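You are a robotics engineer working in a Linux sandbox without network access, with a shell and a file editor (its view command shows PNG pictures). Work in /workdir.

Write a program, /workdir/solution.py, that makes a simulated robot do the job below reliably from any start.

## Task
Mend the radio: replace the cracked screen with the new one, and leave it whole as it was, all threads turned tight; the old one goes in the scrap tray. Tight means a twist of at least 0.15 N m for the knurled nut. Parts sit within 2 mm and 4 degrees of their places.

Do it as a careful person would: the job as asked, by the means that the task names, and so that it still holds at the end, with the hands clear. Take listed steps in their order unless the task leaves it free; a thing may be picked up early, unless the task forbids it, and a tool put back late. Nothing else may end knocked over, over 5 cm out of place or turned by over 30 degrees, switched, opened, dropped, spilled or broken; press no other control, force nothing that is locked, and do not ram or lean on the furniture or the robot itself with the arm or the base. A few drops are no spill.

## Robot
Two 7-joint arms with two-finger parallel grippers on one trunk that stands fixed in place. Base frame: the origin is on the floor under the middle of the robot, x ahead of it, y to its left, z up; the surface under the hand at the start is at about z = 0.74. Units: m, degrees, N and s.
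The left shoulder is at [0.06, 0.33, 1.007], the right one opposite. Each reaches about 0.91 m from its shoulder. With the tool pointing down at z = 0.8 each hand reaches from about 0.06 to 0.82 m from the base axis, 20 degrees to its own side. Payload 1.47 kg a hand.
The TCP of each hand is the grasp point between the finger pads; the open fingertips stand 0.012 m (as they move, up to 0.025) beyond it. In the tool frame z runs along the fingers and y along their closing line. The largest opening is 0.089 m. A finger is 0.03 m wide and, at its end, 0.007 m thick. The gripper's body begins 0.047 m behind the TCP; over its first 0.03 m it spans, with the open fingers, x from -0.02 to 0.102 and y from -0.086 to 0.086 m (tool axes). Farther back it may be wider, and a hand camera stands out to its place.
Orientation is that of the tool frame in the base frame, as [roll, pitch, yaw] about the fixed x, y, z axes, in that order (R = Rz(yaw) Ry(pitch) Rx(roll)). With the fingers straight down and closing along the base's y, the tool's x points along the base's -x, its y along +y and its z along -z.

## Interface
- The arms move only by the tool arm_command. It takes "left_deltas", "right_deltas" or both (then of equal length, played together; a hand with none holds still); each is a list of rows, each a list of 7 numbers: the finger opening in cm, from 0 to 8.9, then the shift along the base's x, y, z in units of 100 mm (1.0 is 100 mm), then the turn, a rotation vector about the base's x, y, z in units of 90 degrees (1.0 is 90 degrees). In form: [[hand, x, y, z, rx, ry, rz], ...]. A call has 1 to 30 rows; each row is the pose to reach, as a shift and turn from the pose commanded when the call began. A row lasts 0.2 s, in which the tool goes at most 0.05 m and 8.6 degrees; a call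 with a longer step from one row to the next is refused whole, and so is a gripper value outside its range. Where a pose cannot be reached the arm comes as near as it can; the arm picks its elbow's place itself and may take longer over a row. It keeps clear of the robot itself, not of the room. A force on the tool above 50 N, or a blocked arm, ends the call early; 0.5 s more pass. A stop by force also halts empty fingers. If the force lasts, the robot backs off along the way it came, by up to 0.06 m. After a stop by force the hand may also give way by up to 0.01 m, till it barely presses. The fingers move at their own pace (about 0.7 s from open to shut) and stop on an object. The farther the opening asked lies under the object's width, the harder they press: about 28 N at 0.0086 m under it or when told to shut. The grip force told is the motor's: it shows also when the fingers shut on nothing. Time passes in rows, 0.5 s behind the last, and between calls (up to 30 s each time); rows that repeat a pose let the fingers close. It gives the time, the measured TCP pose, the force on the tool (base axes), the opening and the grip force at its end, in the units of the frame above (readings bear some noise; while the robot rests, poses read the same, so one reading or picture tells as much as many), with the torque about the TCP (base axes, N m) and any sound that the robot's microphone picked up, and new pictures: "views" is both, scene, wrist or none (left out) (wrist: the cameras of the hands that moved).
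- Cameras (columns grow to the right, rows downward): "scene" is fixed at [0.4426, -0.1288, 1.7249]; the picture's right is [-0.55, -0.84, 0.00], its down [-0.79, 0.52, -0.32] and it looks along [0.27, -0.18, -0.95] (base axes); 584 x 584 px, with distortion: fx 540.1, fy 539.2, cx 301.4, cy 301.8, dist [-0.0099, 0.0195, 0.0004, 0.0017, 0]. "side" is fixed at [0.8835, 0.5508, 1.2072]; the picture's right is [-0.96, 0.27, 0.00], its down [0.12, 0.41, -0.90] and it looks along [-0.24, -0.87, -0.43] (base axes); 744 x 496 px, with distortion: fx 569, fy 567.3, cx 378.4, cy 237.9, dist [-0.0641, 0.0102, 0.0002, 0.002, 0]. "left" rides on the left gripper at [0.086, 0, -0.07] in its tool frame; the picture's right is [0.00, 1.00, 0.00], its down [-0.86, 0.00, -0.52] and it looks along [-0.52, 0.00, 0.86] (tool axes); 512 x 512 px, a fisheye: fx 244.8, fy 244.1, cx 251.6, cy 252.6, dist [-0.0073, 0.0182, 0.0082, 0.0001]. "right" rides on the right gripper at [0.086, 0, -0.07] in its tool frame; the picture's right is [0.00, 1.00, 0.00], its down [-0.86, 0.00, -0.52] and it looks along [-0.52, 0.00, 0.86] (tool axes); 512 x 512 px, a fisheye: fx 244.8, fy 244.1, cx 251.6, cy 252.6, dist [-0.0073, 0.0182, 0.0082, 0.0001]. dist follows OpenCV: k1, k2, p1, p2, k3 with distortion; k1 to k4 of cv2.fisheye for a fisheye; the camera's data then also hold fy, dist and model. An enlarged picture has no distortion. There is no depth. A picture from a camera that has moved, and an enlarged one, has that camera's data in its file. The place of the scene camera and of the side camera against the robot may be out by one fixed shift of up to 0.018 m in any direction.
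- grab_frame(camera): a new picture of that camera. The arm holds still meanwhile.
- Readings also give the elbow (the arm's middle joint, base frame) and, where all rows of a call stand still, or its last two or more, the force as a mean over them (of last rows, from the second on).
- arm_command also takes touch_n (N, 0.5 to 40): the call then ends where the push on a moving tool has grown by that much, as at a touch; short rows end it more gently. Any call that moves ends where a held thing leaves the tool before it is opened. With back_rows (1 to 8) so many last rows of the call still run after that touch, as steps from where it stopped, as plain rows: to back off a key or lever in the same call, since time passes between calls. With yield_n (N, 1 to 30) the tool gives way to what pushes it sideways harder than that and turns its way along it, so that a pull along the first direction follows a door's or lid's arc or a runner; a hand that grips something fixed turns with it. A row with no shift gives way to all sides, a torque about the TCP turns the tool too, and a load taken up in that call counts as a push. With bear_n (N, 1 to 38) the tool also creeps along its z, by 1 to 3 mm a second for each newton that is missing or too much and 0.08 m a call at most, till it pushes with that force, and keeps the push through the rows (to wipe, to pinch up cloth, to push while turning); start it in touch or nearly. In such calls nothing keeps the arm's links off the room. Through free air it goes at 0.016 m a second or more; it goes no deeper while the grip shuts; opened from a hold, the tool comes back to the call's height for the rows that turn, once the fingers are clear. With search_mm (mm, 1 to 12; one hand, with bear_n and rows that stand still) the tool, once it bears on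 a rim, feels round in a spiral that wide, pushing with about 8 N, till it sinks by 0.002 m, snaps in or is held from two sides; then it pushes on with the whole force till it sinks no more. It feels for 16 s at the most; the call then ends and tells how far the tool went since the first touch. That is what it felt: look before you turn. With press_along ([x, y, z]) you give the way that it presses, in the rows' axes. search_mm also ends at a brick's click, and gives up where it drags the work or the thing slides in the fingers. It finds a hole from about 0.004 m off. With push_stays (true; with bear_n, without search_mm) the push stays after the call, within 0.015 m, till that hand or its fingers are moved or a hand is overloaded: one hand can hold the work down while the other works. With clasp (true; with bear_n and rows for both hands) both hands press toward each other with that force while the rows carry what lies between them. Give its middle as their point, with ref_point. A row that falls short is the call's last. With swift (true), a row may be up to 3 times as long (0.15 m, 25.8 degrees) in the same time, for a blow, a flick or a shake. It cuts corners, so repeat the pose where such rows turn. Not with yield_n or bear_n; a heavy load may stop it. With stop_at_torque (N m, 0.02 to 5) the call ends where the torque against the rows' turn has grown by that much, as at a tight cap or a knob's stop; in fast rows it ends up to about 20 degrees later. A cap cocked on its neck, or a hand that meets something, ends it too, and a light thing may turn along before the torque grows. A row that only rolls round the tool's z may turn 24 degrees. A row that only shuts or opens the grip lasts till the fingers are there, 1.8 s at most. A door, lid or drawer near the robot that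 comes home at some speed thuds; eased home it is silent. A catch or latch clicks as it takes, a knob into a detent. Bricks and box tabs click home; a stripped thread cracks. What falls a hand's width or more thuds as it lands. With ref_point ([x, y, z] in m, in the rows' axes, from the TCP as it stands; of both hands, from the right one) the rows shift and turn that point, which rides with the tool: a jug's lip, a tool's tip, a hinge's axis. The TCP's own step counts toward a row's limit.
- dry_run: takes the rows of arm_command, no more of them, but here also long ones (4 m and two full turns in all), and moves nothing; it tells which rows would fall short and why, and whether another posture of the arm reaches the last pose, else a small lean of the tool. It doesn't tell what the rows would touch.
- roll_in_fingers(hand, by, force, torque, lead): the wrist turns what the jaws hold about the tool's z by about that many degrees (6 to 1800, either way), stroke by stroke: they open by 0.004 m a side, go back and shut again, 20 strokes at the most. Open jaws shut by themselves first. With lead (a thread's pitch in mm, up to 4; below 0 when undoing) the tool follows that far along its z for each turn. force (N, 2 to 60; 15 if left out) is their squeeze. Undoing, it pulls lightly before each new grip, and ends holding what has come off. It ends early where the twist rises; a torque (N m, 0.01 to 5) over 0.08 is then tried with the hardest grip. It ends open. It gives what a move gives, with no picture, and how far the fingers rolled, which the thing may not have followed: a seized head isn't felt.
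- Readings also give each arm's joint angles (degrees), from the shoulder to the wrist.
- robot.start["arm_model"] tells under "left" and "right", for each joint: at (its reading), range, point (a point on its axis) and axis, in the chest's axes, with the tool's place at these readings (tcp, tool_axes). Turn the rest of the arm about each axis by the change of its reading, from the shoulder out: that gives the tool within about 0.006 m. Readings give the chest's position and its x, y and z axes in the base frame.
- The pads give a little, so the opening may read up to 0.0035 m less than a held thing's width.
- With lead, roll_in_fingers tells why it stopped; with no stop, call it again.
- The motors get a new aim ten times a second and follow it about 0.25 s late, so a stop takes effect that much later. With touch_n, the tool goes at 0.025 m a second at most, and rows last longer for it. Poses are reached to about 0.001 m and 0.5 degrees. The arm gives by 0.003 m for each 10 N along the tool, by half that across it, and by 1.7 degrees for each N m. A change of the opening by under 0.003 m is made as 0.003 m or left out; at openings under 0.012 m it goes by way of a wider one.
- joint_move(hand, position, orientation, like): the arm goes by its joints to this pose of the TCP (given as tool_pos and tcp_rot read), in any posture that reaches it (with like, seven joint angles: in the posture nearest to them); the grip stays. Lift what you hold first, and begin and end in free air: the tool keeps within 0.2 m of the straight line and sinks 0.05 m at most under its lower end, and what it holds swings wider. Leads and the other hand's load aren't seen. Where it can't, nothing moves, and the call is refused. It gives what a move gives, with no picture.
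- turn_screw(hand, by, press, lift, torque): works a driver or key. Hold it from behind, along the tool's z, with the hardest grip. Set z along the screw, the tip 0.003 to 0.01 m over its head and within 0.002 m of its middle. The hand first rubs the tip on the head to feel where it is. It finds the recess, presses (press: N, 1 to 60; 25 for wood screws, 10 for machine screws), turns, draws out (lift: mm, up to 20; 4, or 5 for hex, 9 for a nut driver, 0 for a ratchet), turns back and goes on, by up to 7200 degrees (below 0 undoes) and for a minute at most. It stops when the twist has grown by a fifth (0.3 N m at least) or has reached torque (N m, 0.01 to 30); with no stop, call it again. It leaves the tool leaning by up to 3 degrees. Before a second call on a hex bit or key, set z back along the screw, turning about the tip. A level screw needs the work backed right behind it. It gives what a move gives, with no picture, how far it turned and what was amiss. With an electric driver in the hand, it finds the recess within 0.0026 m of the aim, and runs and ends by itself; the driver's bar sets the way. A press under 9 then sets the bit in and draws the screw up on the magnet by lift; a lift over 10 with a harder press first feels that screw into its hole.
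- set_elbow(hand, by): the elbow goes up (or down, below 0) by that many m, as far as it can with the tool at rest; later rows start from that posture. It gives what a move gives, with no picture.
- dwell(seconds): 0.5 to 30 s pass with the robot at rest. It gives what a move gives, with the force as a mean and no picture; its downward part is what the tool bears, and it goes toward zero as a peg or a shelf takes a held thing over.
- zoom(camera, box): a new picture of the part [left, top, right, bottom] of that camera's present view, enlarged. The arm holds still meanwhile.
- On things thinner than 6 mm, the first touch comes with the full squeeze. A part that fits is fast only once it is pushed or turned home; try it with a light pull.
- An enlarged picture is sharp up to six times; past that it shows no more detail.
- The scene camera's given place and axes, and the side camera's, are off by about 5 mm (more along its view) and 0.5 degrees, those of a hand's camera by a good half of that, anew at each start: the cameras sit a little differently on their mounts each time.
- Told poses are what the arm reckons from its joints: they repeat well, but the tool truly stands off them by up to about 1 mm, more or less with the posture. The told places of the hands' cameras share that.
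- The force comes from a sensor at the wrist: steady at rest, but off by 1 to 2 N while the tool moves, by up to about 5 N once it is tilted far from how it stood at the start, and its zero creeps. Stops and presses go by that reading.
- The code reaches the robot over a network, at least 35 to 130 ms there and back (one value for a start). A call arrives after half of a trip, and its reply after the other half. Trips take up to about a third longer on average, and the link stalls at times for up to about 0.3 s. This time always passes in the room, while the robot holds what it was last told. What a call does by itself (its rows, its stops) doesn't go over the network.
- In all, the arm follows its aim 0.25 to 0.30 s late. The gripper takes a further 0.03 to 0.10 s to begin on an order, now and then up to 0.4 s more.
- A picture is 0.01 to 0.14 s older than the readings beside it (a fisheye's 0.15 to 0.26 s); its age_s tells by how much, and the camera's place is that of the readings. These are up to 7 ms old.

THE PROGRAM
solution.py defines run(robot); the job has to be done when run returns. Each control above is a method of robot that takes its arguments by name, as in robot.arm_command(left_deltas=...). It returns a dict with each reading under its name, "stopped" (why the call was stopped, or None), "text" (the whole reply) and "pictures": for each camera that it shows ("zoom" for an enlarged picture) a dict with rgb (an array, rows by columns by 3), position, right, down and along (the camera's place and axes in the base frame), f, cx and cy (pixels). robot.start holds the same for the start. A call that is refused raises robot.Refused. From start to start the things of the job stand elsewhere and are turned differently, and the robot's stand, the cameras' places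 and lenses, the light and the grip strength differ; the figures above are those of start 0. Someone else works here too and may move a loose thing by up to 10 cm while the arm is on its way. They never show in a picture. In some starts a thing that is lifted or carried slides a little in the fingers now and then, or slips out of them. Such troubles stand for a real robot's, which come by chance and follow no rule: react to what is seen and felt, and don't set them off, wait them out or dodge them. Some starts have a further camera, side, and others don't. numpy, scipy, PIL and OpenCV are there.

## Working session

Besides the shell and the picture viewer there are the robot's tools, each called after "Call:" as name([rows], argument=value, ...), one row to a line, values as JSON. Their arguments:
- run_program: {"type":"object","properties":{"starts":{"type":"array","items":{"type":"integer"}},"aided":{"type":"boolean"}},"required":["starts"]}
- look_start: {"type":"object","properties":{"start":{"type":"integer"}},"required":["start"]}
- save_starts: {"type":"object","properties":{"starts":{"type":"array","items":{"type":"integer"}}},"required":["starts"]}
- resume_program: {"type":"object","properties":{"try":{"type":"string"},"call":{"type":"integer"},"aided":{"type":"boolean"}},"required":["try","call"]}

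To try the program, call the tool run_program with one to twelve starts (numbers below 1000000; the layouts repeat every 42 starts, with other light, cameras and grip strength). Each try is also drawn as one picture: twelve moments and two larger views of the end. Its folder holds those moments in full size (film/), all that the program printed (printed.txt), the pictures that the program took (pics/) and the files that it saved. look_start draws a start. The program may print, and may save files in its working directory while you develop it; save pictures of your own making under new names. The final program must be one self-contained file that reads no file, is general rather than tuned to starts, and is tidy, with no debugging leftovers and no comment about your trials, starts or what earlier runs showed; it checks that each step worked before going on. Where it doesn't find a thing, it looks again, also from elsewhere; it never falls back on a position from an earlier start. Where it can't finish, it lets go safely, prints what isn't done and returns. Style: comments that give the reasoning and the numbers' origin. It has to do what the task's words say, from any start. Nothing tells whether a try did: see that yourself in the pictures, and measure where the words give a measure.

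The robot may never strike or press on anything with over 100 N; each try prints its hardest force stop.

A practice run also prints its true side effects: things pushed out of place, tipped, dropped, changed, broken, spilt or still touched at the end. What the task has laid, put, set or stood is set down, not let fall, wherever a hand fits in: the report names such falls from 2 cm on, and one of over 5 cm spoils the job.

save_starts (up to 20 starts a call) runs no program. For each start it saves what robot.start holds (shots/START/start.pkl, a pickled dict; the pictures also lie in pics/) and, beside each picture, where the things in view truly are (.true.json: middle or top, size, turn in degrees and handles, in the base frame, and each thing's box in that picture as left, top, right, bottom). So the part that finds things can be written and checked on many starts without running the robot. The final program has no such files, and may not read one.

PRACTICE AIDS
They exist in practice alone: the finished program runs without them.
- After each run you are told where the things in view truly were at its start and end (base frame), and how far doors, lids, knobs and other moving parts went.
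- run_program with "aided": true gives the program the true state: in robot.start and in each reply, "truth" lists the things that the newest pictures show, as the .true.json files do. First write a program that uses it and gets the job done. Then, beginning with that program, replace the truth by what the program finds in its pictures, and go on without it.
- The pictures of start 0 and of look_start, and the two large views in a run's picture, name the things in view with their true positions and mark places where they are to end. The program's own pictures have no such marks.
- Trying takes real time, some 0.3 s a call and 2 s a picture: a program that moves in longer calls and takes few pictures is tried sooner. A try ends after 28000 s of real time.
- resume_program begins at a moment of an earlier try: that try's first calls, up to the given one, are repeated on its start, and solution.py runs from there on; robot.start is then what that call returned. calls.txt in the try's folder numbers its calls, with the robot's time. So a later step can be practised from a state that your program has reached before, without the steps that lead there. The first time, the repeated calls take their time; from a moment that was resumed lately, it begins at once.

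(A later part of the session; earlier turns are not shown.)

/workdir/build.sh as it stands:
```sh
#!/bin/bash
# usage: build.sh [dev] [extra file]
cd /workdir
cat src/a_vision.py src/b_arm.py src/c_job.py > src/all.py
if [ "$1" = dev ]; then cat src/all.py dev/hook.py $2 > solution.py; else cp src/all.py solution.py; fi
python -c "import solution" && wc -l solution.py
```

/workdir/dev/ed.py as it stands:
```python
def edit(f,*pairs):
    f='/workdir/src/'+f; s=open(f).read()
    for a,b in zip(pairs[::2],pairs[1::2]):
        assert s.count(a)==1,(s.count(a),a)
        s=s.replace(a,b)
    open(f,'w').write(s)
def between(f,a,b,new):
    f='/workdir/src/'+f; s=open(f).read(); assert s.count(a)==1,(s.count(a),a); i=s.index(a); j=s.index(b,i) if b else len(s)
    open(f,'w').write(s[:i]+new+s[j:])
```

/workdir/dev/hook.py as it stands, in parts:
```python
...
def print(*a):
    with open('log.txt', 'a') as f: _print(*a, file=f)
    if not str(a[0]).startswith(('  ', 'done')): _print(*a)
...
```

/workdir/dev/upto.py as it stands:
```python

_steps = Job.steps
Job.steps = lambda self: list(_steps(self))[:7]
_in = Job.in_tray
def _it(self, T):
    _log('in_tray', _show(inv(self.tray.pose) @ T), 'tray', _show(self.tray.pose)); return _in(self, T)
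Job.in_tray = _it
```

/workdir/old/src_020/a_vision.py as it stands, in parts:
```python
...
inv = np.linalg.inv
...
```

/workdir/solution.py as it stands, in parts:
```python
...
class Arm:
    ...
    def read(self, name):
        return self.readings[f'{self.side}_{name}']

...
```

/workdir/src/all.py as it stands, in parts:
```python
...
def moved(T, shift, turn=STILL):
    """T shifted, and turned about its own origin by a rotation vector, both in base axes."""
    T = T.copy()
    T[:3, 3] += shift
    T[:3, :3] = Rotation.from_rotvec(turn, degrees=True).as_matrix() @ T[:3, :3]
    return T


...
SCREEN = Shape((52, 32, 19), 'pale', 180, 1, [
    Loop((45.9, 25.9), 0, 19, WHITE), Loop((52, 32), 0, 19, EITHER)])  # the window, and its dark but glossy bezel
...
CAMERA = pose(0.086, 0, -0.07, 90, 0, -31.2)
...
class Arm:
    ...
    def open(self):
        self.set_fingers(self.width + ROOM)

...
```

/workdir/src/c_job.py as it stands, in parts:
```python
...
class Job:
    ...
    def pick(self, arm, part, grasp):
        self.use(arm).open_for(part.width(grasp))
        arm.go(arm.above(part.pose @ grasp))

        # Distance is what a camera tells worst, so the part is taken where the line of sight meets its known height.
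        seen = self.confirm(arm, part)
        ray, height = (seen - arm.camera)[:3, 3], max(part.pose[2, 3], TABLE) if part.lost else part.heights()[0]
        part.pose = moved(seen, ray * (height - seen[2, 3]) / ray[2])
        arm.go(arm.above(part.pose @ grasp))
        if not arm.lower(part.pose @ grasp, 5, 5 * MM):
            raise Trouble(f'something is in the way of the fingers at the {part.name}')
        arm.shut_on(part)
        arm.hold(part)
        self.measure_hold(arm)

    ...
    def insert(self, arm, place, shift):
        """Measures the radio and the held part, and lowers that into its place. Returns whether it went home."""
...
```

```bash
cd /workdir && grep -E "in_tray|TRAY|SCREEN" runs/041_start213/log.txt | tail -n 22 | cut -c1-170; for s in 208 219; do echo; n=$(grep -n "step take out the face plate" runs/041_start$s/log.txt | cut -d: -f1); sed -n "$n,$((n+12))p" runs/041_start$s/log.txt | cut -c1-230; done; echo; grep -h "measure_hold<pick" runs/03[0135]_*/log.txt runs/026*/log.txt | grep PLATE | awk -F' d ' '{print $2}' | tr -d '()|' | awk '{n++; if($3<mn)mn=$3; if($3>mx)mx=$3; t=sqrt($4*$4+$5*$5); if(t>mt)mt=t; if (t>2) big++} END{print n, "z", mn, mx, "tilt max", mt, "over 2deg", big}'
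```

```text
  [  33.9 #21] cand TRAY 0.80(816 74 740) 0.24(1032 518 740) 0.20(167 -637 740) 0.20(182 532 740)
  [  40.6 #23] recog TRAY try_level<sight (818.9 69.3 733.3 | 0.0 0.0 46.4) d (-1.6 -5.3 -6.7 | 0.0 0.0 -1.6) q 0.77 pic 23
  [  56.4 #29] recog TRAY try_level<sight (810.8 64.5 738.6 | 0.0 0.0 46.3) d (-9.0 2.5 -1.4 | 0.0 0.0 -0.1) q 0.91 pic 29
  [  57.9 #31] recog TRAY try_level<sight (811.0 64.6 739.0 | 0.0 0.0 46.2) d (0.1 -0.1 -1.0 | 0.0 0.0 -0.1) q 0.90 pic 31
  [  62.6 #33] cand SCREEN 0.90(480 -102 740) 0.62(722 -258 740) 0.52(1016 -27 740) 0.51(936 -414 740)
  [  66.3 #35] recog SCREEN try_level<sight (478.6 -112.5 738.2 | 0.0 0.0 43.2) d (-8.0 -6.8 -1.8 | 0.0 0.0 1.2) q 1.00 pic 35
  [  68.4 #37] recog SCREEN try_level<sight (479.2 -112.0 738.8 | 0.0 0.0 43.3) d (0.7 -0.1 -1.2 | 0.0 0.0 0.1) q 0.99 pic 37
  [ 325.0 #189] recog TRAY try_level<sight (810.9 64.8 739.0 | 0.0 0.0 46.3) d (0.1 0.2 -1.0 | 0.0 0.0 0.1) q 0.90 pic 189
  [ 327.7 #191] in_tray (-306.5 -158.2 21.8 | 0.0 0.0 -111.4) tray (810.9 64.8 739.0 | 0.0 0.0 46.3)
  [ 331.1 #193] fit SCREEN confirm<pick (713.4 -265.8 760.4 | 0.0 0.0 -65.4) d (-0.4 -0.0 -0.5 | 0.0 0.0 -0.3) q 0.96 pic 193
  [ 338.9 #198] askew SCREEN measure_hold<pick (713.8 -266.4 816.0 | 0.0 0.0 -65.9) d (0.3 0.4 -0.1 | 0.0 0.0 -0.5) q 0.85 pic 198
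  [ 343.1 #200] askew SCREEN measure_hold<set_down (640.3 65.1 815.4 | 0.0 0.0 -24.5) d (-0.1 0.0 -0.2 | 0.0 0.0 -0.0) q 0.97 pic 200
  [ 356.3 #208] recog SCREEN try_level<sight (640.1 64.2 737.6 | 0.0 0.0 -24.5) d (0.5 -0.7 -2.4 | 0.0 0.0 0.1) q 0.99 pic 208
  [ 364.6 #211] fit SCREEN confirm<pick (639.6 66.7 731.1 | 0.0 0.0 -24.2) d (-1.5 2.0 -6.5 | 0.0 0.0 0.3) q 0.99 pic 211
  [ 373.2 #216] askew SCREEN measure_hold<pick (639.6 67.8 806.7 | 0.0 0.1 -23.8) d (-2.5 0.9 -9.2 | 0.0 0.0 0.4) q 0.99 pic 216
  [ 376.7 #219] fit TRAY confirm<scrap (809.9 66.2 730.6 | 0.0 0.0 46.7) d (0.3 1.7 -8.4 | 0.0 0.0 0.3) q 0.89 pic 219
  [ 378.2 #221] askew SCREEN measure_hold<set_down (809.6 66.4 816.4 | 0.0 0.2 -19.2) d (-0.1 0.0 -0.2 | 0.0 0.0 0.1) q 1.00 pic 221
  [ 397.2 #229] recog SCREEN try_level<sight (811.2 64.4 744.0 | 0.0 0.0 -19.2) d (1.8 -1.2 4.0 | 0.0 0.0 0.0) q 0.97 pic 229
  [ 397.2 #229] in_tray (-0.4 -2.2 13.5 | 0.0 0.0 -65.9) tray (809.9 66.2 730.6 | 0.0 0.0 46.7)
  [ 398.9 #231] recog TRAY try_level<sight (810.9 64.5 739.0 | 0.0 0.0 46.3) d (-0.5 -1.8 -1.0 | 0.0 0.0 -0.4) q 0.90 pic 231
  [ 400.6 #233] recog SCREEN try_level<sight (811.6 63.9 743.8 | 0.0 0.0 -19.6) d (0.5 -0.4 3.8 | 0.0 0.0 -0.4) q 0.98 pic 233
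  [ 400.6 #233] in_tray (0.0 -0.9 4.7 | 0.0 0.0 -65.9) tray (810.9 64.5 739.0 | 0.0 0.0 46.3)

  [ 266.6 #151] step take out the face plate
    [ 269.0 #152] r move 9 [  4.15 116.73 146.13  78.     0.     0.    20.27]  -> [ 506.2 -243.1  921.9] [179.9, -0.1, 11.1] F [0.5, -0.1, -0.2] Mz 0.0 w 0.0421 g 0.1 j -3 0 14 0 | 
  [ 269.0 #153] recog PLATE try_level<sight (520.2 -240.8 766.0 | 0.0 0.0 -86.6) d (0.0 -0.4 0.0 | 0.0 0.0 0.2) q 1.00 pic 153
    [ 271.0 #154] r move 6 [  3.1   18.23   2.89 -77.97   0.03   0.03  -7.62]  -> [ 524.4 -240.6  843.8] [180.0, 0.0, 3.4] F [0.5, 0.2, -0.5] Mz 0.0 w 0.0307 g 0.1 j -2 10 13 10 | 
  [ 271.0 #155] fit PLATE confirm<pick (520.2 -240.8 766.1 | 0.0 0.0 -86.7) d (0.1 -0.0 0.1 | 0.0 0.0 -0.0) q 1.00 pic 155
    [ 272.6 #156] r move 4 [ 3.1  -0.14 -0.05  0.06 -0.   -0.   -0.04]  -> [ 524.4 -240.6  843.8] [180.0, 0.0, 3.4] F [0.4, 0.2, -0.4] Mz 0.0 w 0.0307 g 0.1 j -2 10 13 10 | 
    [ 274.6 #157] r move 7 [  3.1   -0.08  -0.   -33.94   0.    -0.    -0.02] {'touch_n': 5} -> [ 523.8 -240.9  809.9] [180.0, 0.0, 3.4] F [0.9, 0.2, -0.3] Mz -0.01 w 0.0307 g 0.2 j -2 14 13 11 | 
    [ 275.6 #158] r set_fingers 1 [0. 0. 0. 0. 0. 0. 0.]  -> [ 523.8 -241.   810. ] [180.0, 0.0, 3.4] F [0.6, 0.0, 0.4] Mz -0.01 w 0.014 g 28.2 j -2 14 13 11 | 
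    [ 277.6 #159] r move 7 [ 0.  0.  0. 50.  0.  0.  0.]  -> [ 523.7 -241.   860.3] [180.0, 0.0, 3.4] F [0.6, 0.1, -1.6] Mz -0.02 w 0.014 g 27.7 j -2 8 13 9 | 
  [ 277.6 #160] askew PLATE measure_hold<pick (520.3 -241.1 816.5 | 0.0 0.0 -86.6) d (0.3 0.3 0.2 | 0.0 0.0 0.0) q 0.97 pic 160
  [ 277.6 #160] spot face plate (630.0 -475.0 740.0 | 0.0 0.0 0.0)
    [ 281.2 #161] r move 14 [   0.    109.23 -234.25   -0.24    0.      0.      0.05]  -> [ 633.2 -475.1  859.9] [180.0, 0.0, 3.4] F [0.4, -0.1, -1.4] Mz -0.01 w 0.014 g 28.1 j -17 29 4 -16 | 
  [ 281.2 #162] askew PLATE measure_hold<set_down (629.8 -475.2 816.1 | 0.0 0.0 -86.7) d (-0.0 -0.1 -0.0 | 0.0 0.0 -0.0) q 0.98 pic 162

  [ 269.2 #153] step take out the face plate
    [ 271.6 #154] r move 9 [  4.15 -15.95 198.61  78.    -0.    -0.    14.8 ]  -> [ 679.  -281.5  921.8] [-179.9, 0.2, 4.6] F [-0.1, 0.2, -0.3] Mz 0.01 w 0.042 g 0.0 j 13 32 -12 -4 | 
  [ 271.6 #155] recog PLATE try_level<sight (693.1 -279.8 766.1 | 0.0 0.0 -49.7) d (-1.0 -0.6 0.1 | 0.0 0.0 0.8) q 1.00 pic 155
    [ 274.0 #156] r move 8 [  3.1   16.97   4.18 -77.94  -0.    -0.07  35.73]  -> [ 696.4 -277.1  844.5] [179.7, -0.2, 40.1] F [-0.4, 0.1, 0.1] Mz 0.01 w 0.0308 g 0.1 j 8 39 -5 -37 | 
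  [ 274.0 #157] fit PLATE confirm<pick (693.3 -279.6 765.9 | 0.0 0.0 -49.8) d (-0.0 0.3 -0.3 | 0.0 0.0 -0.0) q 1.00 pic 157
    [ 275.5 #158] r move 4 [ 3.1   0.19  0.22 -0.15  0.03  0.1   0.01]  -> [ 696.2 -277.   844.2] [179.7, -0.2, 40.1] F [-0.3, 0.1, -0.1] Mz 0.01 w 0.0308 g 0.0 j 8 39 -5 -37 | 
    [ 277.5 #159] r move 7 [  3.1    0.06   0.02 -34.06   0.03   0.1    0.04] {'touch_n': 5} -> [ 696.6 -277.2  809.6] [-179.7, 0.3, 40.1] F [0.4, 0.0, -0.2] Mz 0.0 w 0.0308 g 0.1 j 8 43 -4 -37 | 
    [ 278.7 #160] r set_fingers 1 [0. 0. 0. 0. 0. 0. 0.]  -> [ 696.7 -277.2  809.7] [-179.8, 0.3, 40.1] F [0.4, 0.2, -0.1] Mz -0.01 w 0.0139 g 28.1 j 8 43 -4 -37 | 
    [ 280.7 #161] r move 7 [ 0.    0.    0.   49.72  0.    0.    0.  ]  -> [ 696.6 -277.2  859.8] [-179.7, 0.3, 40.1] F [-0.2, 0.2, -1.5] Mz 0.0 w 0.0139 g 28.0 j 8 39 -4 -37 | 
  [ 280.7 #162] askew PLATE measure_hold<pick (693.2 -279.9 815.8 | 0.0 0.1 -49.8) d (0.3 -0.3 -0.3 | -0.0 0.0 0.0) q 0.98 pic 162
  [ 280.7 #162] spot face plate (470.0 -410.0 740.0 | 0.0 0.0 0.0)
    [ 284.3 #163] r move 14 [   0.   -223.   -130.31    0.3    -0.04    0.36   -0.12]  -> [ 473.5 -407.4  860. ] [-179.7, 0.3, 40.1] F [-0.1, 0.1, -1.2] Mz 0.01 w 0.0139 g 27.8 j 2 0 -13 -50 | 
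  [ 284.3 #164] askew PLATE measure_hold<set_down (470.0 -410.1 815.9 | 0.0 0.1 -49.8) d (-0.0 -0.1 -0.1 | 0.0 0.0 -0.0) q 0.86 pic 164

127 z -6.8 1.9 tilt max 0.538516 over 2deg 
```

```bash
cd /workdir && grep -h " mount " runs/0{26,30,31,33,35,41}_*/log.txt | tr -d '()|' | awk '{print $(NF-7),$(NF-6),$(NF-5),$(NF-4),$(NF-3),$(NF-2)}' > /tmp/m.txt; python - <<'E'
import numpy as np,glob,re
m=np.loadtxt('/tmp/m.txt'); print(len(m),'mean',m.mean(0).round(2),'sd',m.std(0).round(2),'min',m.min(0),'max',m.max(0))
print(np.sort(m[:,2]).round(1))
out=[]
for f in sorted(glob.glob('/workdir/runs/0[234][0-9]_*/log.txt')):
    side=None; z=[]
    for l in open(f):
        mm=re.search(r'\] ([lr]) \w+ \d+ \[',l)
        if mm: side=mm[1]
        mm=re.search(r'askew SCREEN measure_hold<pick .* d \((\S+) (\S+) (\S+) ',l)
        if mm and side=='l': z.append(float(mm[3]))
    if z: out.append(z[0])
print(len(out),np.sort(out))
E
```

```text
63 mean [-0.18 -0.2  -0.21  0.01 -0.01  0.03] sd [1.57 1.73 3.52 0.16 0.18 0.16] min [-3.4 -3.3 -8.6 -0.4 -0.5 -0.3] max [3.1 3.3 7.  0.4 0.5 0.5]
[-8.6 -6.5 -5.9 -5.8 -5.5 -4.7 -4.7 -4.1 -3.9 -3.8 -3.7 -3.7 -3.6 -3.3
 -3.1 -2.9 -2.9 -2.8 -2.6 -2.5 -2.4 -2.2 -2.  -1.9 -1.9 -1.7 -1.1 -0.8
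 -0.8 -0.5 -0.5 -0.   0.3  0.3  0.5  0.7  0.7  0.9  0.9  1.2  1.3  1.4
  1.6  1.9  1.9  1.9  2.4  2.7  2.9  3.   3.1  3.3  3.4  3.5  3.8  4.2
  4.7  5.   5.3  5.4  5.5  6.4  7. ]
54 [-9.2 -5.5 -4.8 -4.6 -4.3 -3.3 -2.2 -2.1 -2.1 -1.4 -1.3 -1.  -0.5 -0.5
 -0.4 -0.3 -0.3 -0.2 -0.1  0.  -0.  -0.   0.1  0.2  0.3  0.3  0.4  0.4
  0.4  0.5  0.5  0.6  0.6  0.6  0.6  0.7  0.8  0.8  0.8  0.9  1.   1.1
  1.1  1.1  1.2  1.2  1.3  1.6  1.8  1.8  1.9  2.8  3.5  4. ]
```

```bash
cd /workdir && python - <<'E'
import sys; sys.path.insert(0,'dev')
from ed import *
edit('c_job.py', """        part.pose = moved(seen, ray * (height - seen[2, 3]) / ray[2])
""", """        part.pose = moved(seen, ray * (height - seen[2, 3]) / ray[2])
        if arm is self.left and not part.lost:  # that camera is not calibrated, so the difference is its own error
            arm.mount = inv(arm.tool @ CAMERA) @ moved(arm.camera, (part.pose - seen)[:3, 3])
""")
E
./build.sh; python dev/mock.py | grep -c ' OK '; ./build.sh dev dev/upto.py
```

```text
1406 solution.py
42
1502 solution.py
```

Call:
run_program(starts=[213,205,221], aided=true)

```text
start 213: the program ran to its end; ended at 404 s after 234 calls; force stops 0; side effects: none; picture: runs/042_start213/film.png
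truly, at the start (base frame, m): radio body middle [0.774, -0.238, 0.773], turned -65.0 degrees; new screen middle [0.48, -0.112, 0.749], turned 43.0 degrees; screen frame middle [0.715, -0.267, 0.775], turned -65.0 degrees; face plate middle [0.756, -0.247, 0.783], turned -65.0 degrees; knurled nut middle [0.684, -0.21, 0.789], turned -65.0 degrees; knurled nut middle [0.738, -0.326, 0.789], turned -65.0 degrees; cracked screen middle [0.715, -0.267, 0.77], turned -65.0 degrees; scrap top [0.811, 0.064, 0.744], turned -134.0 degrees
truly, at the end (base frame, m): radio body middle [0.773, -0.239, 0.773], turned -65.0 degrees; new screen middle [0.48, -0.112, 0.749], turned 43.0 degrees; screen frame middle [0.621, -0.1, 0.749], turned -64.0 degrees; face plate middle [0.554, -0.41, 0.757], turned -64.0 degrees; knurled nut middle [0.565, -0.19, 0.747], turned 25.0 degrees; knurled nut middle [0.751, -0.45, 0.747], turned 36.0 degrees; cracked screen middle [0.811, 0.065, 0.753], turned -19.0 degrees; scrap top [0.811, 0.064, 0.744], turned -134.0 degrees
unscrew the right nut: the right nut slipped out of the fingers
the radio is mended
END clock 404.1 calls 234

start 205: the program ran to its end; ended at 417 s after 230 calls; force stops 0; side effects: none; picture: runs/042_start205/film.png
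truly, at the start (base frame, m): radio body middle [0.551, -0.236, 0.773], turned -92.0 degrees; new screen middle [0.608, -0.101, 0.749], turned 37.0 degrees; screen frame middle [0.486, -0.234, 0.775], turned -92.0 degrees; face plate middle [0.532, -0.235, 0.783], turned -92.0 degrees; knurled nut middle [0.484, -0.17, 0.789], turned -92.0 degrees; knurled nut middle [0.479, -0.297, 0.789], turned -92.0 degrees; cracked screen middle [0.486, -0.234, 0.77], turned -92.0 degrees; scrap top [0.866, 0.038, 0.744], turned -94.0 degrees
truly, at the end (base frame, m): radio body middle [0.551, -0.236, 0.773], turned -92.0 degrees; new screen middle [0.608, -0.101, 0.749], turned 37.0 degrees; screen frame middle [0.51, -0.034, 0.749], turned -92.0 degrees; face plate middle [0.731, -0.4, 0.757], turned -92.0 degrees; knurled nut middle [0.415, -0.075, 0.747], turned -12.0 degrees; knurled nut middle [0.42, -0.4, 0.747], turned -10.0 degrees; cracked screen middle [0.865, 0.039, 0.753], turned 159.0 degrees; scrap top [0.866, 0.038, 0.744], turned -94.0 degrees
the radio is mended
END clock 416.5 calls 230

start 221: the program ran to its end; ended at 475 s after 264 calls; force stops 0; side effects: none; picture: runs/042_start221/film.png
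truly, at the start (base frame, m): radio body middle [0.678, -0.206, 0.773], turned -138.0 degrees; new screen middle [0.773, -0.007, 0.749], turned -36.0 degrees; screen frame middle [0.634, -0.157, 0.775], turned -138.0 degrees; face plate middle [0.665, -0.192, 0.783], turned -138.0 degrees; knurled nut middle [0.679, -0.112, 0.789], turned -138.0 degrees; knurled nut middle [0.584, -0.197, 0.789], turned -138.0 degrees; cracked screen middle [0.634, -0.157, 0.77], turned -138.0 degrees; scrap top [0.717, 0.262, 0.744], turned -96.0 degrees; scrap tray middle [0.717, 0.262, 0.752], turned -96.0 degrees
truly, at the end (base frame, m): radio body middle [0.679, -0.206, 0.773], turned -138.0 degrees; new screen middle [0.773, -0.007, 0.749], turned -36.0 degrees; screen frame middle [0.511, -0.319, 0.749], turned -138.0 degrees; face plate middle [0.585, 0.055, 0.757], turned -138.0 degrees; knurled nut middle [0.48, -0.115, 0.747], turned -46.0 degrees; knurled nut middle [0.47, -0.225, 0.747], turned -51.0 degrees; cracked screen middle [0.716, 0.262, 0.753], turned 174.0 degrees; scrap top [0.717, 0.262, 0.744], turned -96.0 degrees
put the cracked screen in the scrap tray: the cracked screen slipped out of the fingers
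the radio is mended
END clock 474.6 calls 264
```

```bash
cd /workdir && for s in 213 205 221; do grep -E "in_tray|TRAY confirm|SCREEN (confirm|measure)" runs/042_start$s/log.txt | tail -n 5 | cut -c1-150; echo; done; for s in 213 221; do n=$(grep -n "slipped" runs/042_start$s/log.txt | head -1 | cut -d: -f1); sed -n "$((n-7)),$((n+12))p" runs/042_start$s/log.txt | cut -c1-290; echo; done
```

```text
  [ 366.6 #215] fit SCREEN confirm<pick (644.2 47.8 730.7 | 0.0 0.0 -25.8) d (-2.2 1.9 -7.1 | 0.0 0.0 0.1) q 1.00 pic 215
  [ 375.3 #220] askew SCREEN measure_hold<pick (646.7 47.4 816.9 | 0.1 0.3 -25.6) d (-0.2 0.7 0.7 | 0.0 0.0 0.3) q 0.89 pic 220
  [ 378.0 #222] fit TRAY confirm<scrap (811.8 65.6 739.9 | 0.0 0.0 46.7) d (1.3 0.2 0.7 | 0.0 0.0 0.2) q 0.89 pic 222
  [ 379.5 #224] askew SCREEN measure_hold<set_down (812.1 65.4 814.2 | -0.3 0.1 -19.1) d (0.8 0.0 -1.7 | -0.0 0.0 -0.1) q 0.99 pic 224
  [ 399.4 #233] in_tray (-1.5 0.0 3.8 | 0.0 0.0 -65.8) tray (811.8 65.6 739.9 | 0.0 0.0 46.7)

  [ 376.8 #211] fit SCREEN confirm<pick (678.3 15.8 737.9 | 0.0 0.0 152.6) d (-2.8 -2.4 -0.8 | 0.0 0.0 -0.1) q 0.99 pic 211
  [ 386.0 #216] askew SCREEN measure_hold<pick (679.5 17.1 815.8 | -1.1 1.1 153.0) d (-1.2 -2.1 -0.4 | -1.1 1.1 0.3) q 0.99 pic 216
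  [ 389.1 #218] fit TRAY confirm<scrap (868.6 39.8 740.2 | 0.0 0.0 86.0) d (1.3 -3.3 0.9 | 0.0 0.0 0.1) q 0.94 pic 218
  [ 390.7 #220] askew SCREEN measure_hold<set_down (868.0 39.4 817.3 | -0.1 -0.2 159.6) d (0.1 0.1 1.2 | 0.0 0.0 0.3) q 1.00 pic 220
  [ 411.5 #229] in_tray (-1.1 3.6 3.7 | 0.0 0.0 73.3) tray (868.6 39.8 740.2 | 0.0 0.0 86.0)

  [ 435.5 #245] fit SCREEN confirm<pick (487.9 229.8 739.4 | 0.0 0.0 166.9) d (1.5 0.2 1.3 | 0.0 0.0 -0.3) q 0.88 pic 245
  [ 444.9 #250] askew SCREEN measure_hold<pick (488.2 228.7 817.2 | -0.3 0.7 167.0) d (-0.7 1.0 1.1 | -0.2 0.7 0.1) q 0.93 pic 250
  [ 448.4 #252] fit TRAY confirm<scrap (714.5 261.2 740.1 | 0.0 0.0 83.6) d (-0.9 1.8 0.9 | 0.0 0.0 -0.2) q 0.91 pic 252
  [ 450.0 #254] askew SCREEN measure_hold<set_down (714.9 261.4 816.5 | 0.0 -0.3 174.0) d (0.0 0.0 0.0 | 0.0 0.0 -0.0) q 0.88 pic 254
  [ 469.4 #263] in_tray (0.8 -1.5 3.7 | 0.0 0.0 90.5) tray (714.5 261.2 740.1 | 0.0 0.0 83.6)

    [ 253.1 #144] r move 3 [ 0.    0.    0.   22.44  0.    0.    0.  ]  -> [ 736.4 -326.2  843.3] [-180.0, -0.1, 148.6] F [-0.3, -0.2, -0.6] Mz 0.0 w 0.0248 g 28.1 j -15 52 26 -137 | 
    [ 255.2 #145] r roll 7 [   0.      0.      0.      0.     -0.      0.   -149.89]  -> [ 737.3 -326.2  843.9] [179.8, -0.2, -1.3] F [-0.1, 0.1, -0.1] Mz 0.0 w 0.0248 g 28.4 j 0 49 0 1 | 
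  [ 255.2 #145] spot right nut (750.0 -450.0 740.0 | 0.0 0.0 0.0)
    [ 257.4 #146] r move 8 [   0.     13.24 -123.66    0.     -0.     -0.      0.09]  -> [ 750.  -450.   843.9] [179.8, -0.1, -1.2] F [-0.1, -0.3, 0.1] Mz 0.0 w 0.0248 g 28.1 j -9 56 0 -8 | 
  [ 257.4 #147] askew NUT measure_hold<set_down (749.9 -450.4 815.9 | -0.2 -0.1 -1.2) d (-0.2 -0.4 -0.0 | 0.0 0.0 -0.0) q 1.00 pic 147
    [ 258.9 #148] r move 4 [ 0.    0.17  0.35  0.06  0.06  0.03 -0.03]  -> [ 750.  -449.9  843.9] [179.8, -0.1, -1.2] F [-0.2, -0.4, 0.1] Mz 0.0 w 0.0248 g 27.7 j -9 56 0 -8 | 
    [ 262.0 #149] r move 13 [  0.     0.05   0.07 -63.96   0.06   0.03  -0.03] {'touch_n': 4} -> [ 750.8 -449.5  780.2] [179.8, -0.1, -1.2] F [-0.2, -0.6, 0.0] Mz 0.01 w 0.0 g 22.9 j -9 60 0 -8 | stopped in row 13 (right hand): the held thing left the tool; the commanded pose is now the me
unscrew the right nut: the right nut slipped out of the fingers
    [ 263.1 #150] r set_fingers 1 [4.15 0.   0.   0.   0.   0.   0.  ]  -> [ 750.6 -449.5  780.5] [179.8, -0.1, -1.2] F [0.1, -0.3, -0.2] Mz 0.0 w 0.0412 g 0.1 j -9 60 0 -8 | 
    [ 264.7 #151] r move 5 [ 4.15  0.    0.   63.8   0.    0.    0.  ]  -> [ 750.4 -449.4  843.3] [179.8, -0.1, -1.2] F [-0.5, -0.2, -0.5] Mz 0.0 w 0.0412 g 0.0 j -9 57 0 -8 | 
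    [ 267.1 #152] r move 9 [  4.15  -9.86 200.33  78.     0.2    0.11   7.97]  -> [ 740.5 -249.2  921.9] [-179.9, 0.1, 6.6] F [-0.3, -0.2, -0.1] Mz 0.01 w 0.0412 g 0.0 j 5 50 2 0 | 
  [ 267.1 #153] recog PLATE try_level<sight (754.8 -247.2 766.1 | 0.0 0.0 -64.8) d (-0.6 -0.9 0.1 | 0.0 0.0 0.8) q 1.00 pic 153
    [ 269.6 #154] r move 9 [   4.15  -29.54 -193.93  -43.97   -0.03   -0.03  -16.57]  -> [ 711.1 -443.5  878.2] [-179.9, 0.0, -9.7] F [-0.2, -0.5, -0.1] Mz 0.0 w 0.0412 g 0.0 j -8 43 -2 -1 | 
  [ 269.6 #155] recog NUT try_level<sight (750.3 -449.9 739.7 | 0.0 0.0 -1.2) d (-0.3 0.0 -0.3 | 0.0 0.0 0.0) q 1.00 pic 155
  [ 269.6 #155] recog NUT_flip try_level<sight (750.3 -449.9 743.6 | 0.0 0.0 -1.2) d (-0.3 0.0 3.6 | 0.0 0.0 -0.0) q 0.81 pic 155
  [ 269.6 #155] recog NUT_edge try_level<sight (754.3 -450.2 738.9 | 0.0 0.0 -5.2) d (3.7 -0.2 -1.1 | 0.0 0.0 -4.0) q 0.52 pic 155
    [ 271.3 #156] r move 4 [  4.15  -0.28   0.15 -34.06  -0.03   0.01  -0.05]  -> [ 711.1 -443.6  843.8] [-179.9, 0.0, -9.6] F [0.0, -0.5, 0.1] Mz 0.0 w 0.0412 g 0.1 j -8 45 -2 -1 | 
  [ 271.3 #157] recog NUT try_level<sight (750.5 -450.5 739.4 | 0.0 0.0 -1.2) d (0.2 -0.5 -0.6 | 0.0 0.0 0.0) q 1.00 pic 157
  [ 271.3 #157] recog NUT_flip try_level<sight (750.8 -450.5 743.8 | 0.0 0.0 -1.2) d (0.4 -0.6 3.8 | 0.0 0.0 0.0) q 0.79 pic 157
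  [ 271.3 #157] recog NUT_edge try_level<sight (754.6 -450.5 739.1 | 0.0 0.0 0.5) d (4.3 -0.5 -0.9 | 0.0 0.0 1.7) q 0.57 pic 157

  [ 340.4 #191] in_tray (-425.7 36.3 21.3 | 0.0 0.0 138.2) tray (716.4 261.6 739.3 | 0.0 0.0 83.8)
    [ 342.7 #192] r move 7 [  4.9  -16.24  37.91 -61.97  -0.12   0.04  29.1 ]  -> [ 634.8 -157.2  844. ] [180.0, 0.2, 41.9] F [-0.4, 0.0, -0.1] Mz -0.01 w 0.0492 g 0.1 j 13 32 4 -23 | 
  [ 342.7 #193] fit SCREEN confirm<pick (634.3 -157.9 760.8 | 0.0 0.0 -138.0) d (0.2 0.2 0.1 | 0.0 0.0 -0.0) q 0.95 pic 193
    [ 344.4 #194] r move 4 [ 4.9  -0.07 -0.36  0.    0.04 -0.04  0.01]  -> [ 634.8 -158.2  844.3] [180.0, 0.2, 41.9] F [-0.4, 0.1, -0.3] Mz 0.0 w 0.0492 g 0.1 j 13 32 4 -23 | 
    [ 347.2 #195] r move 11 [  4.9   -0.13   0.1  -51.09   0.04  -0.04   0.02] {'touch_n': 5} -> [ 634.3 -158.   793. ] [180.0, 0.2, 41.9] F [-0.3, 0.2, 0.0] Mz 0.0 w 0.0492 g 0.0 j 13 36 4 -23 | 
    [ 348.7 #196] r set_fingers 1 [0. 0. 0. 0. 0. 0. 0.]  -> [ 634.3 -158.1  793.1] [180.0, 0.2, 41.9] F [-0.2, 0.1, 0.0] Mz 0.0 w 0.0319 g 28.0 j 13 36 4 -23 | 
    [ 350.7 #197] r move 7 [ 0.   0.   0.  55.1  0.   0.   0. ]  -> [ 634.8 -157.8  848.2] [179.9, 0.0, 41.9] F [-0.3, 0.2, 0.0] Mz 0.0 w 0.0 g 22.1 j 13 31 4 -23 | stopped in row 7 (right hand): the held thing left the tool; the commanded pose is now the measured one
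put the cracked screen in the scrap tray: the cracked screen slipped out of the fingers
    [ 351.9 #198] r set_fingers 1 [4.9 0.  0.  0.  0.  0.  0. ]  -> [ 634.5 -157.8  848.5] [179.9, 0.1, 41.9] F [-0.4, 0.1, -0.2] Mz -0.01 w 0.0488 g 0.1 j 13 31 4 -23 | 
    [ 353.9 #199] r move 7 [  4.9  -38.13 -11.21  24.3    0.09   0.05 -25.2 ]  -> [ 596.2 -169.1  872.9] [-179.9, 0.1, 16.8] F [-0.3, 0.1, -0.1] Mz 0.0 w 0.0488 g 0.2 j 16 22 0 0 | 
  [ 353.9 #200] recog SCREEN try_level<sight (634.9 -157.9 760.4 | 0.0 0.0 -137.9) d (0.4 0.2 20.4 | 0.0 0.0 0.1) q 0.91 pic 200
  [ 353.9 #200] recog SCREEN_flip try_level<sight (627.8 -158.7 740.3 | 0.0 0.0 132.1) d (6.1 -3.9 0.3 | 0.0 0.0 -89.9) q 0.98 pic 200
  [ 353.9 #200] recog SCREEN_edge try_level<sight (632.3 -163.4 727.9 | 0.0 0.0 132.1) d (5.9 2.6 -12.1 | 0.0 0.0 -89.9) q 0.67 pic 200
  [ 353.9 #200] recog SCREEN_end try_level<sight (645.4 -149.2 730.4 | 0.0 0.0 -137.8) d (-13.3 0.8 -9.6 | 0.0 0.0 0.2) q 0.74 pic 200
    [ 356.7 #201] r move 7 [  4.9   38.34  11.12 -28.62  -0.01  -0.04  25.33]  -> [ 634.8 -158.1  843.9] [179.8, 0.0, 42.0] F [-0.4, 0.3, 0.1] Mz -0.01 w 0.0488 g 0.0 j 13 32 4 -23 | 
  [ 356.7 #202] askew SCREEN confirm<pick (634.9 -158.1 760.6 | 0.0 0.0 -138.0) d (0.1 0.1 0.2 | 0.0 0.0 -0.0) q 0.94 pic 202
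    [ 358.4 #203] r move 4 [ 4.9  -0.05 -0.21  0.03  0.04  0.04 -0.  ]  -> [ 634.8 -158.   843.8] [179.8, 0.0, 42.0] F [-0.4, 0.3, 0.1] Mz -0.01 w 0.0488 g 0.0 j 13 32 4 -23 | 
    [ 361.2 #204] r move 11 [  4.9   -0.    -0.05 -51.51   0.04   0.04   0.01] {'touch_n': 5} -> [ 634.9 -158.2  792.2] [179.8, 0.1, 42.0] F [-0.2, 0.1, 0.0] Mz -0.01 w 0.0488 g 0.1 j 13 36 4 -23 | 
    [ 362.5 #205] r set_fingers 1 [0. 0. 0. 0. 0. 0. 0.]  -> [ 634.9 -158.1  792.3] [179.8, 0.0, 42.0] F [-0.5, 0.5, 0.2] Mz 0.0 w 0.0319 g 27.5 j 13 36 4 -23 | 
    [ 364.5 #206] r move 7 [ 0.    0.    0.   55.44  0.    0.    0.  ]  -> [ 634.6 -158.2  847.9] [179.8, 0.0, 42.0] F [-0.4, 0.2, -0.3] Mz -0.01 w 0.0319 g 28.0 j 12 31 4 -23 | 
```

```bash
cd /workdir && ./build.sh && awk 'length>120{print FILENAME": "FNR": "length}' solution.py; md5sum solution.py; cp solution.py old/final_candidate_2.py; mkdir -p old/src_043 && cp src/*.py old/src_043/; python - <<'E'
import ast,re
src=open('/workdir/solution.py').read(); t=ast.parse(src)
names=[n.name for n in ast.walk(t) if isinstance(n,(ast.FunctionDef,ast.ClassDef))]
names+=[x.id for n in t.body if isinstance(n,ast.Assign) for x in ast.walk(n) if isinstance(x,ast.Name) and isinstance(x.ctx,ast.Store)]
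names+=[a.asname or a.name for n in t.body if isinstance(n,(ast.Import,ast.ImportFrom)) for a in n.names]
print('unused:',[n for n in set(names) if len(re.findall(r'\b'+n+r'\b',src))<2])
E
```

```text
1406 solution.py
78a5a19581707121e9de175558f9e0b2  solution.py
unused: ['run']
```

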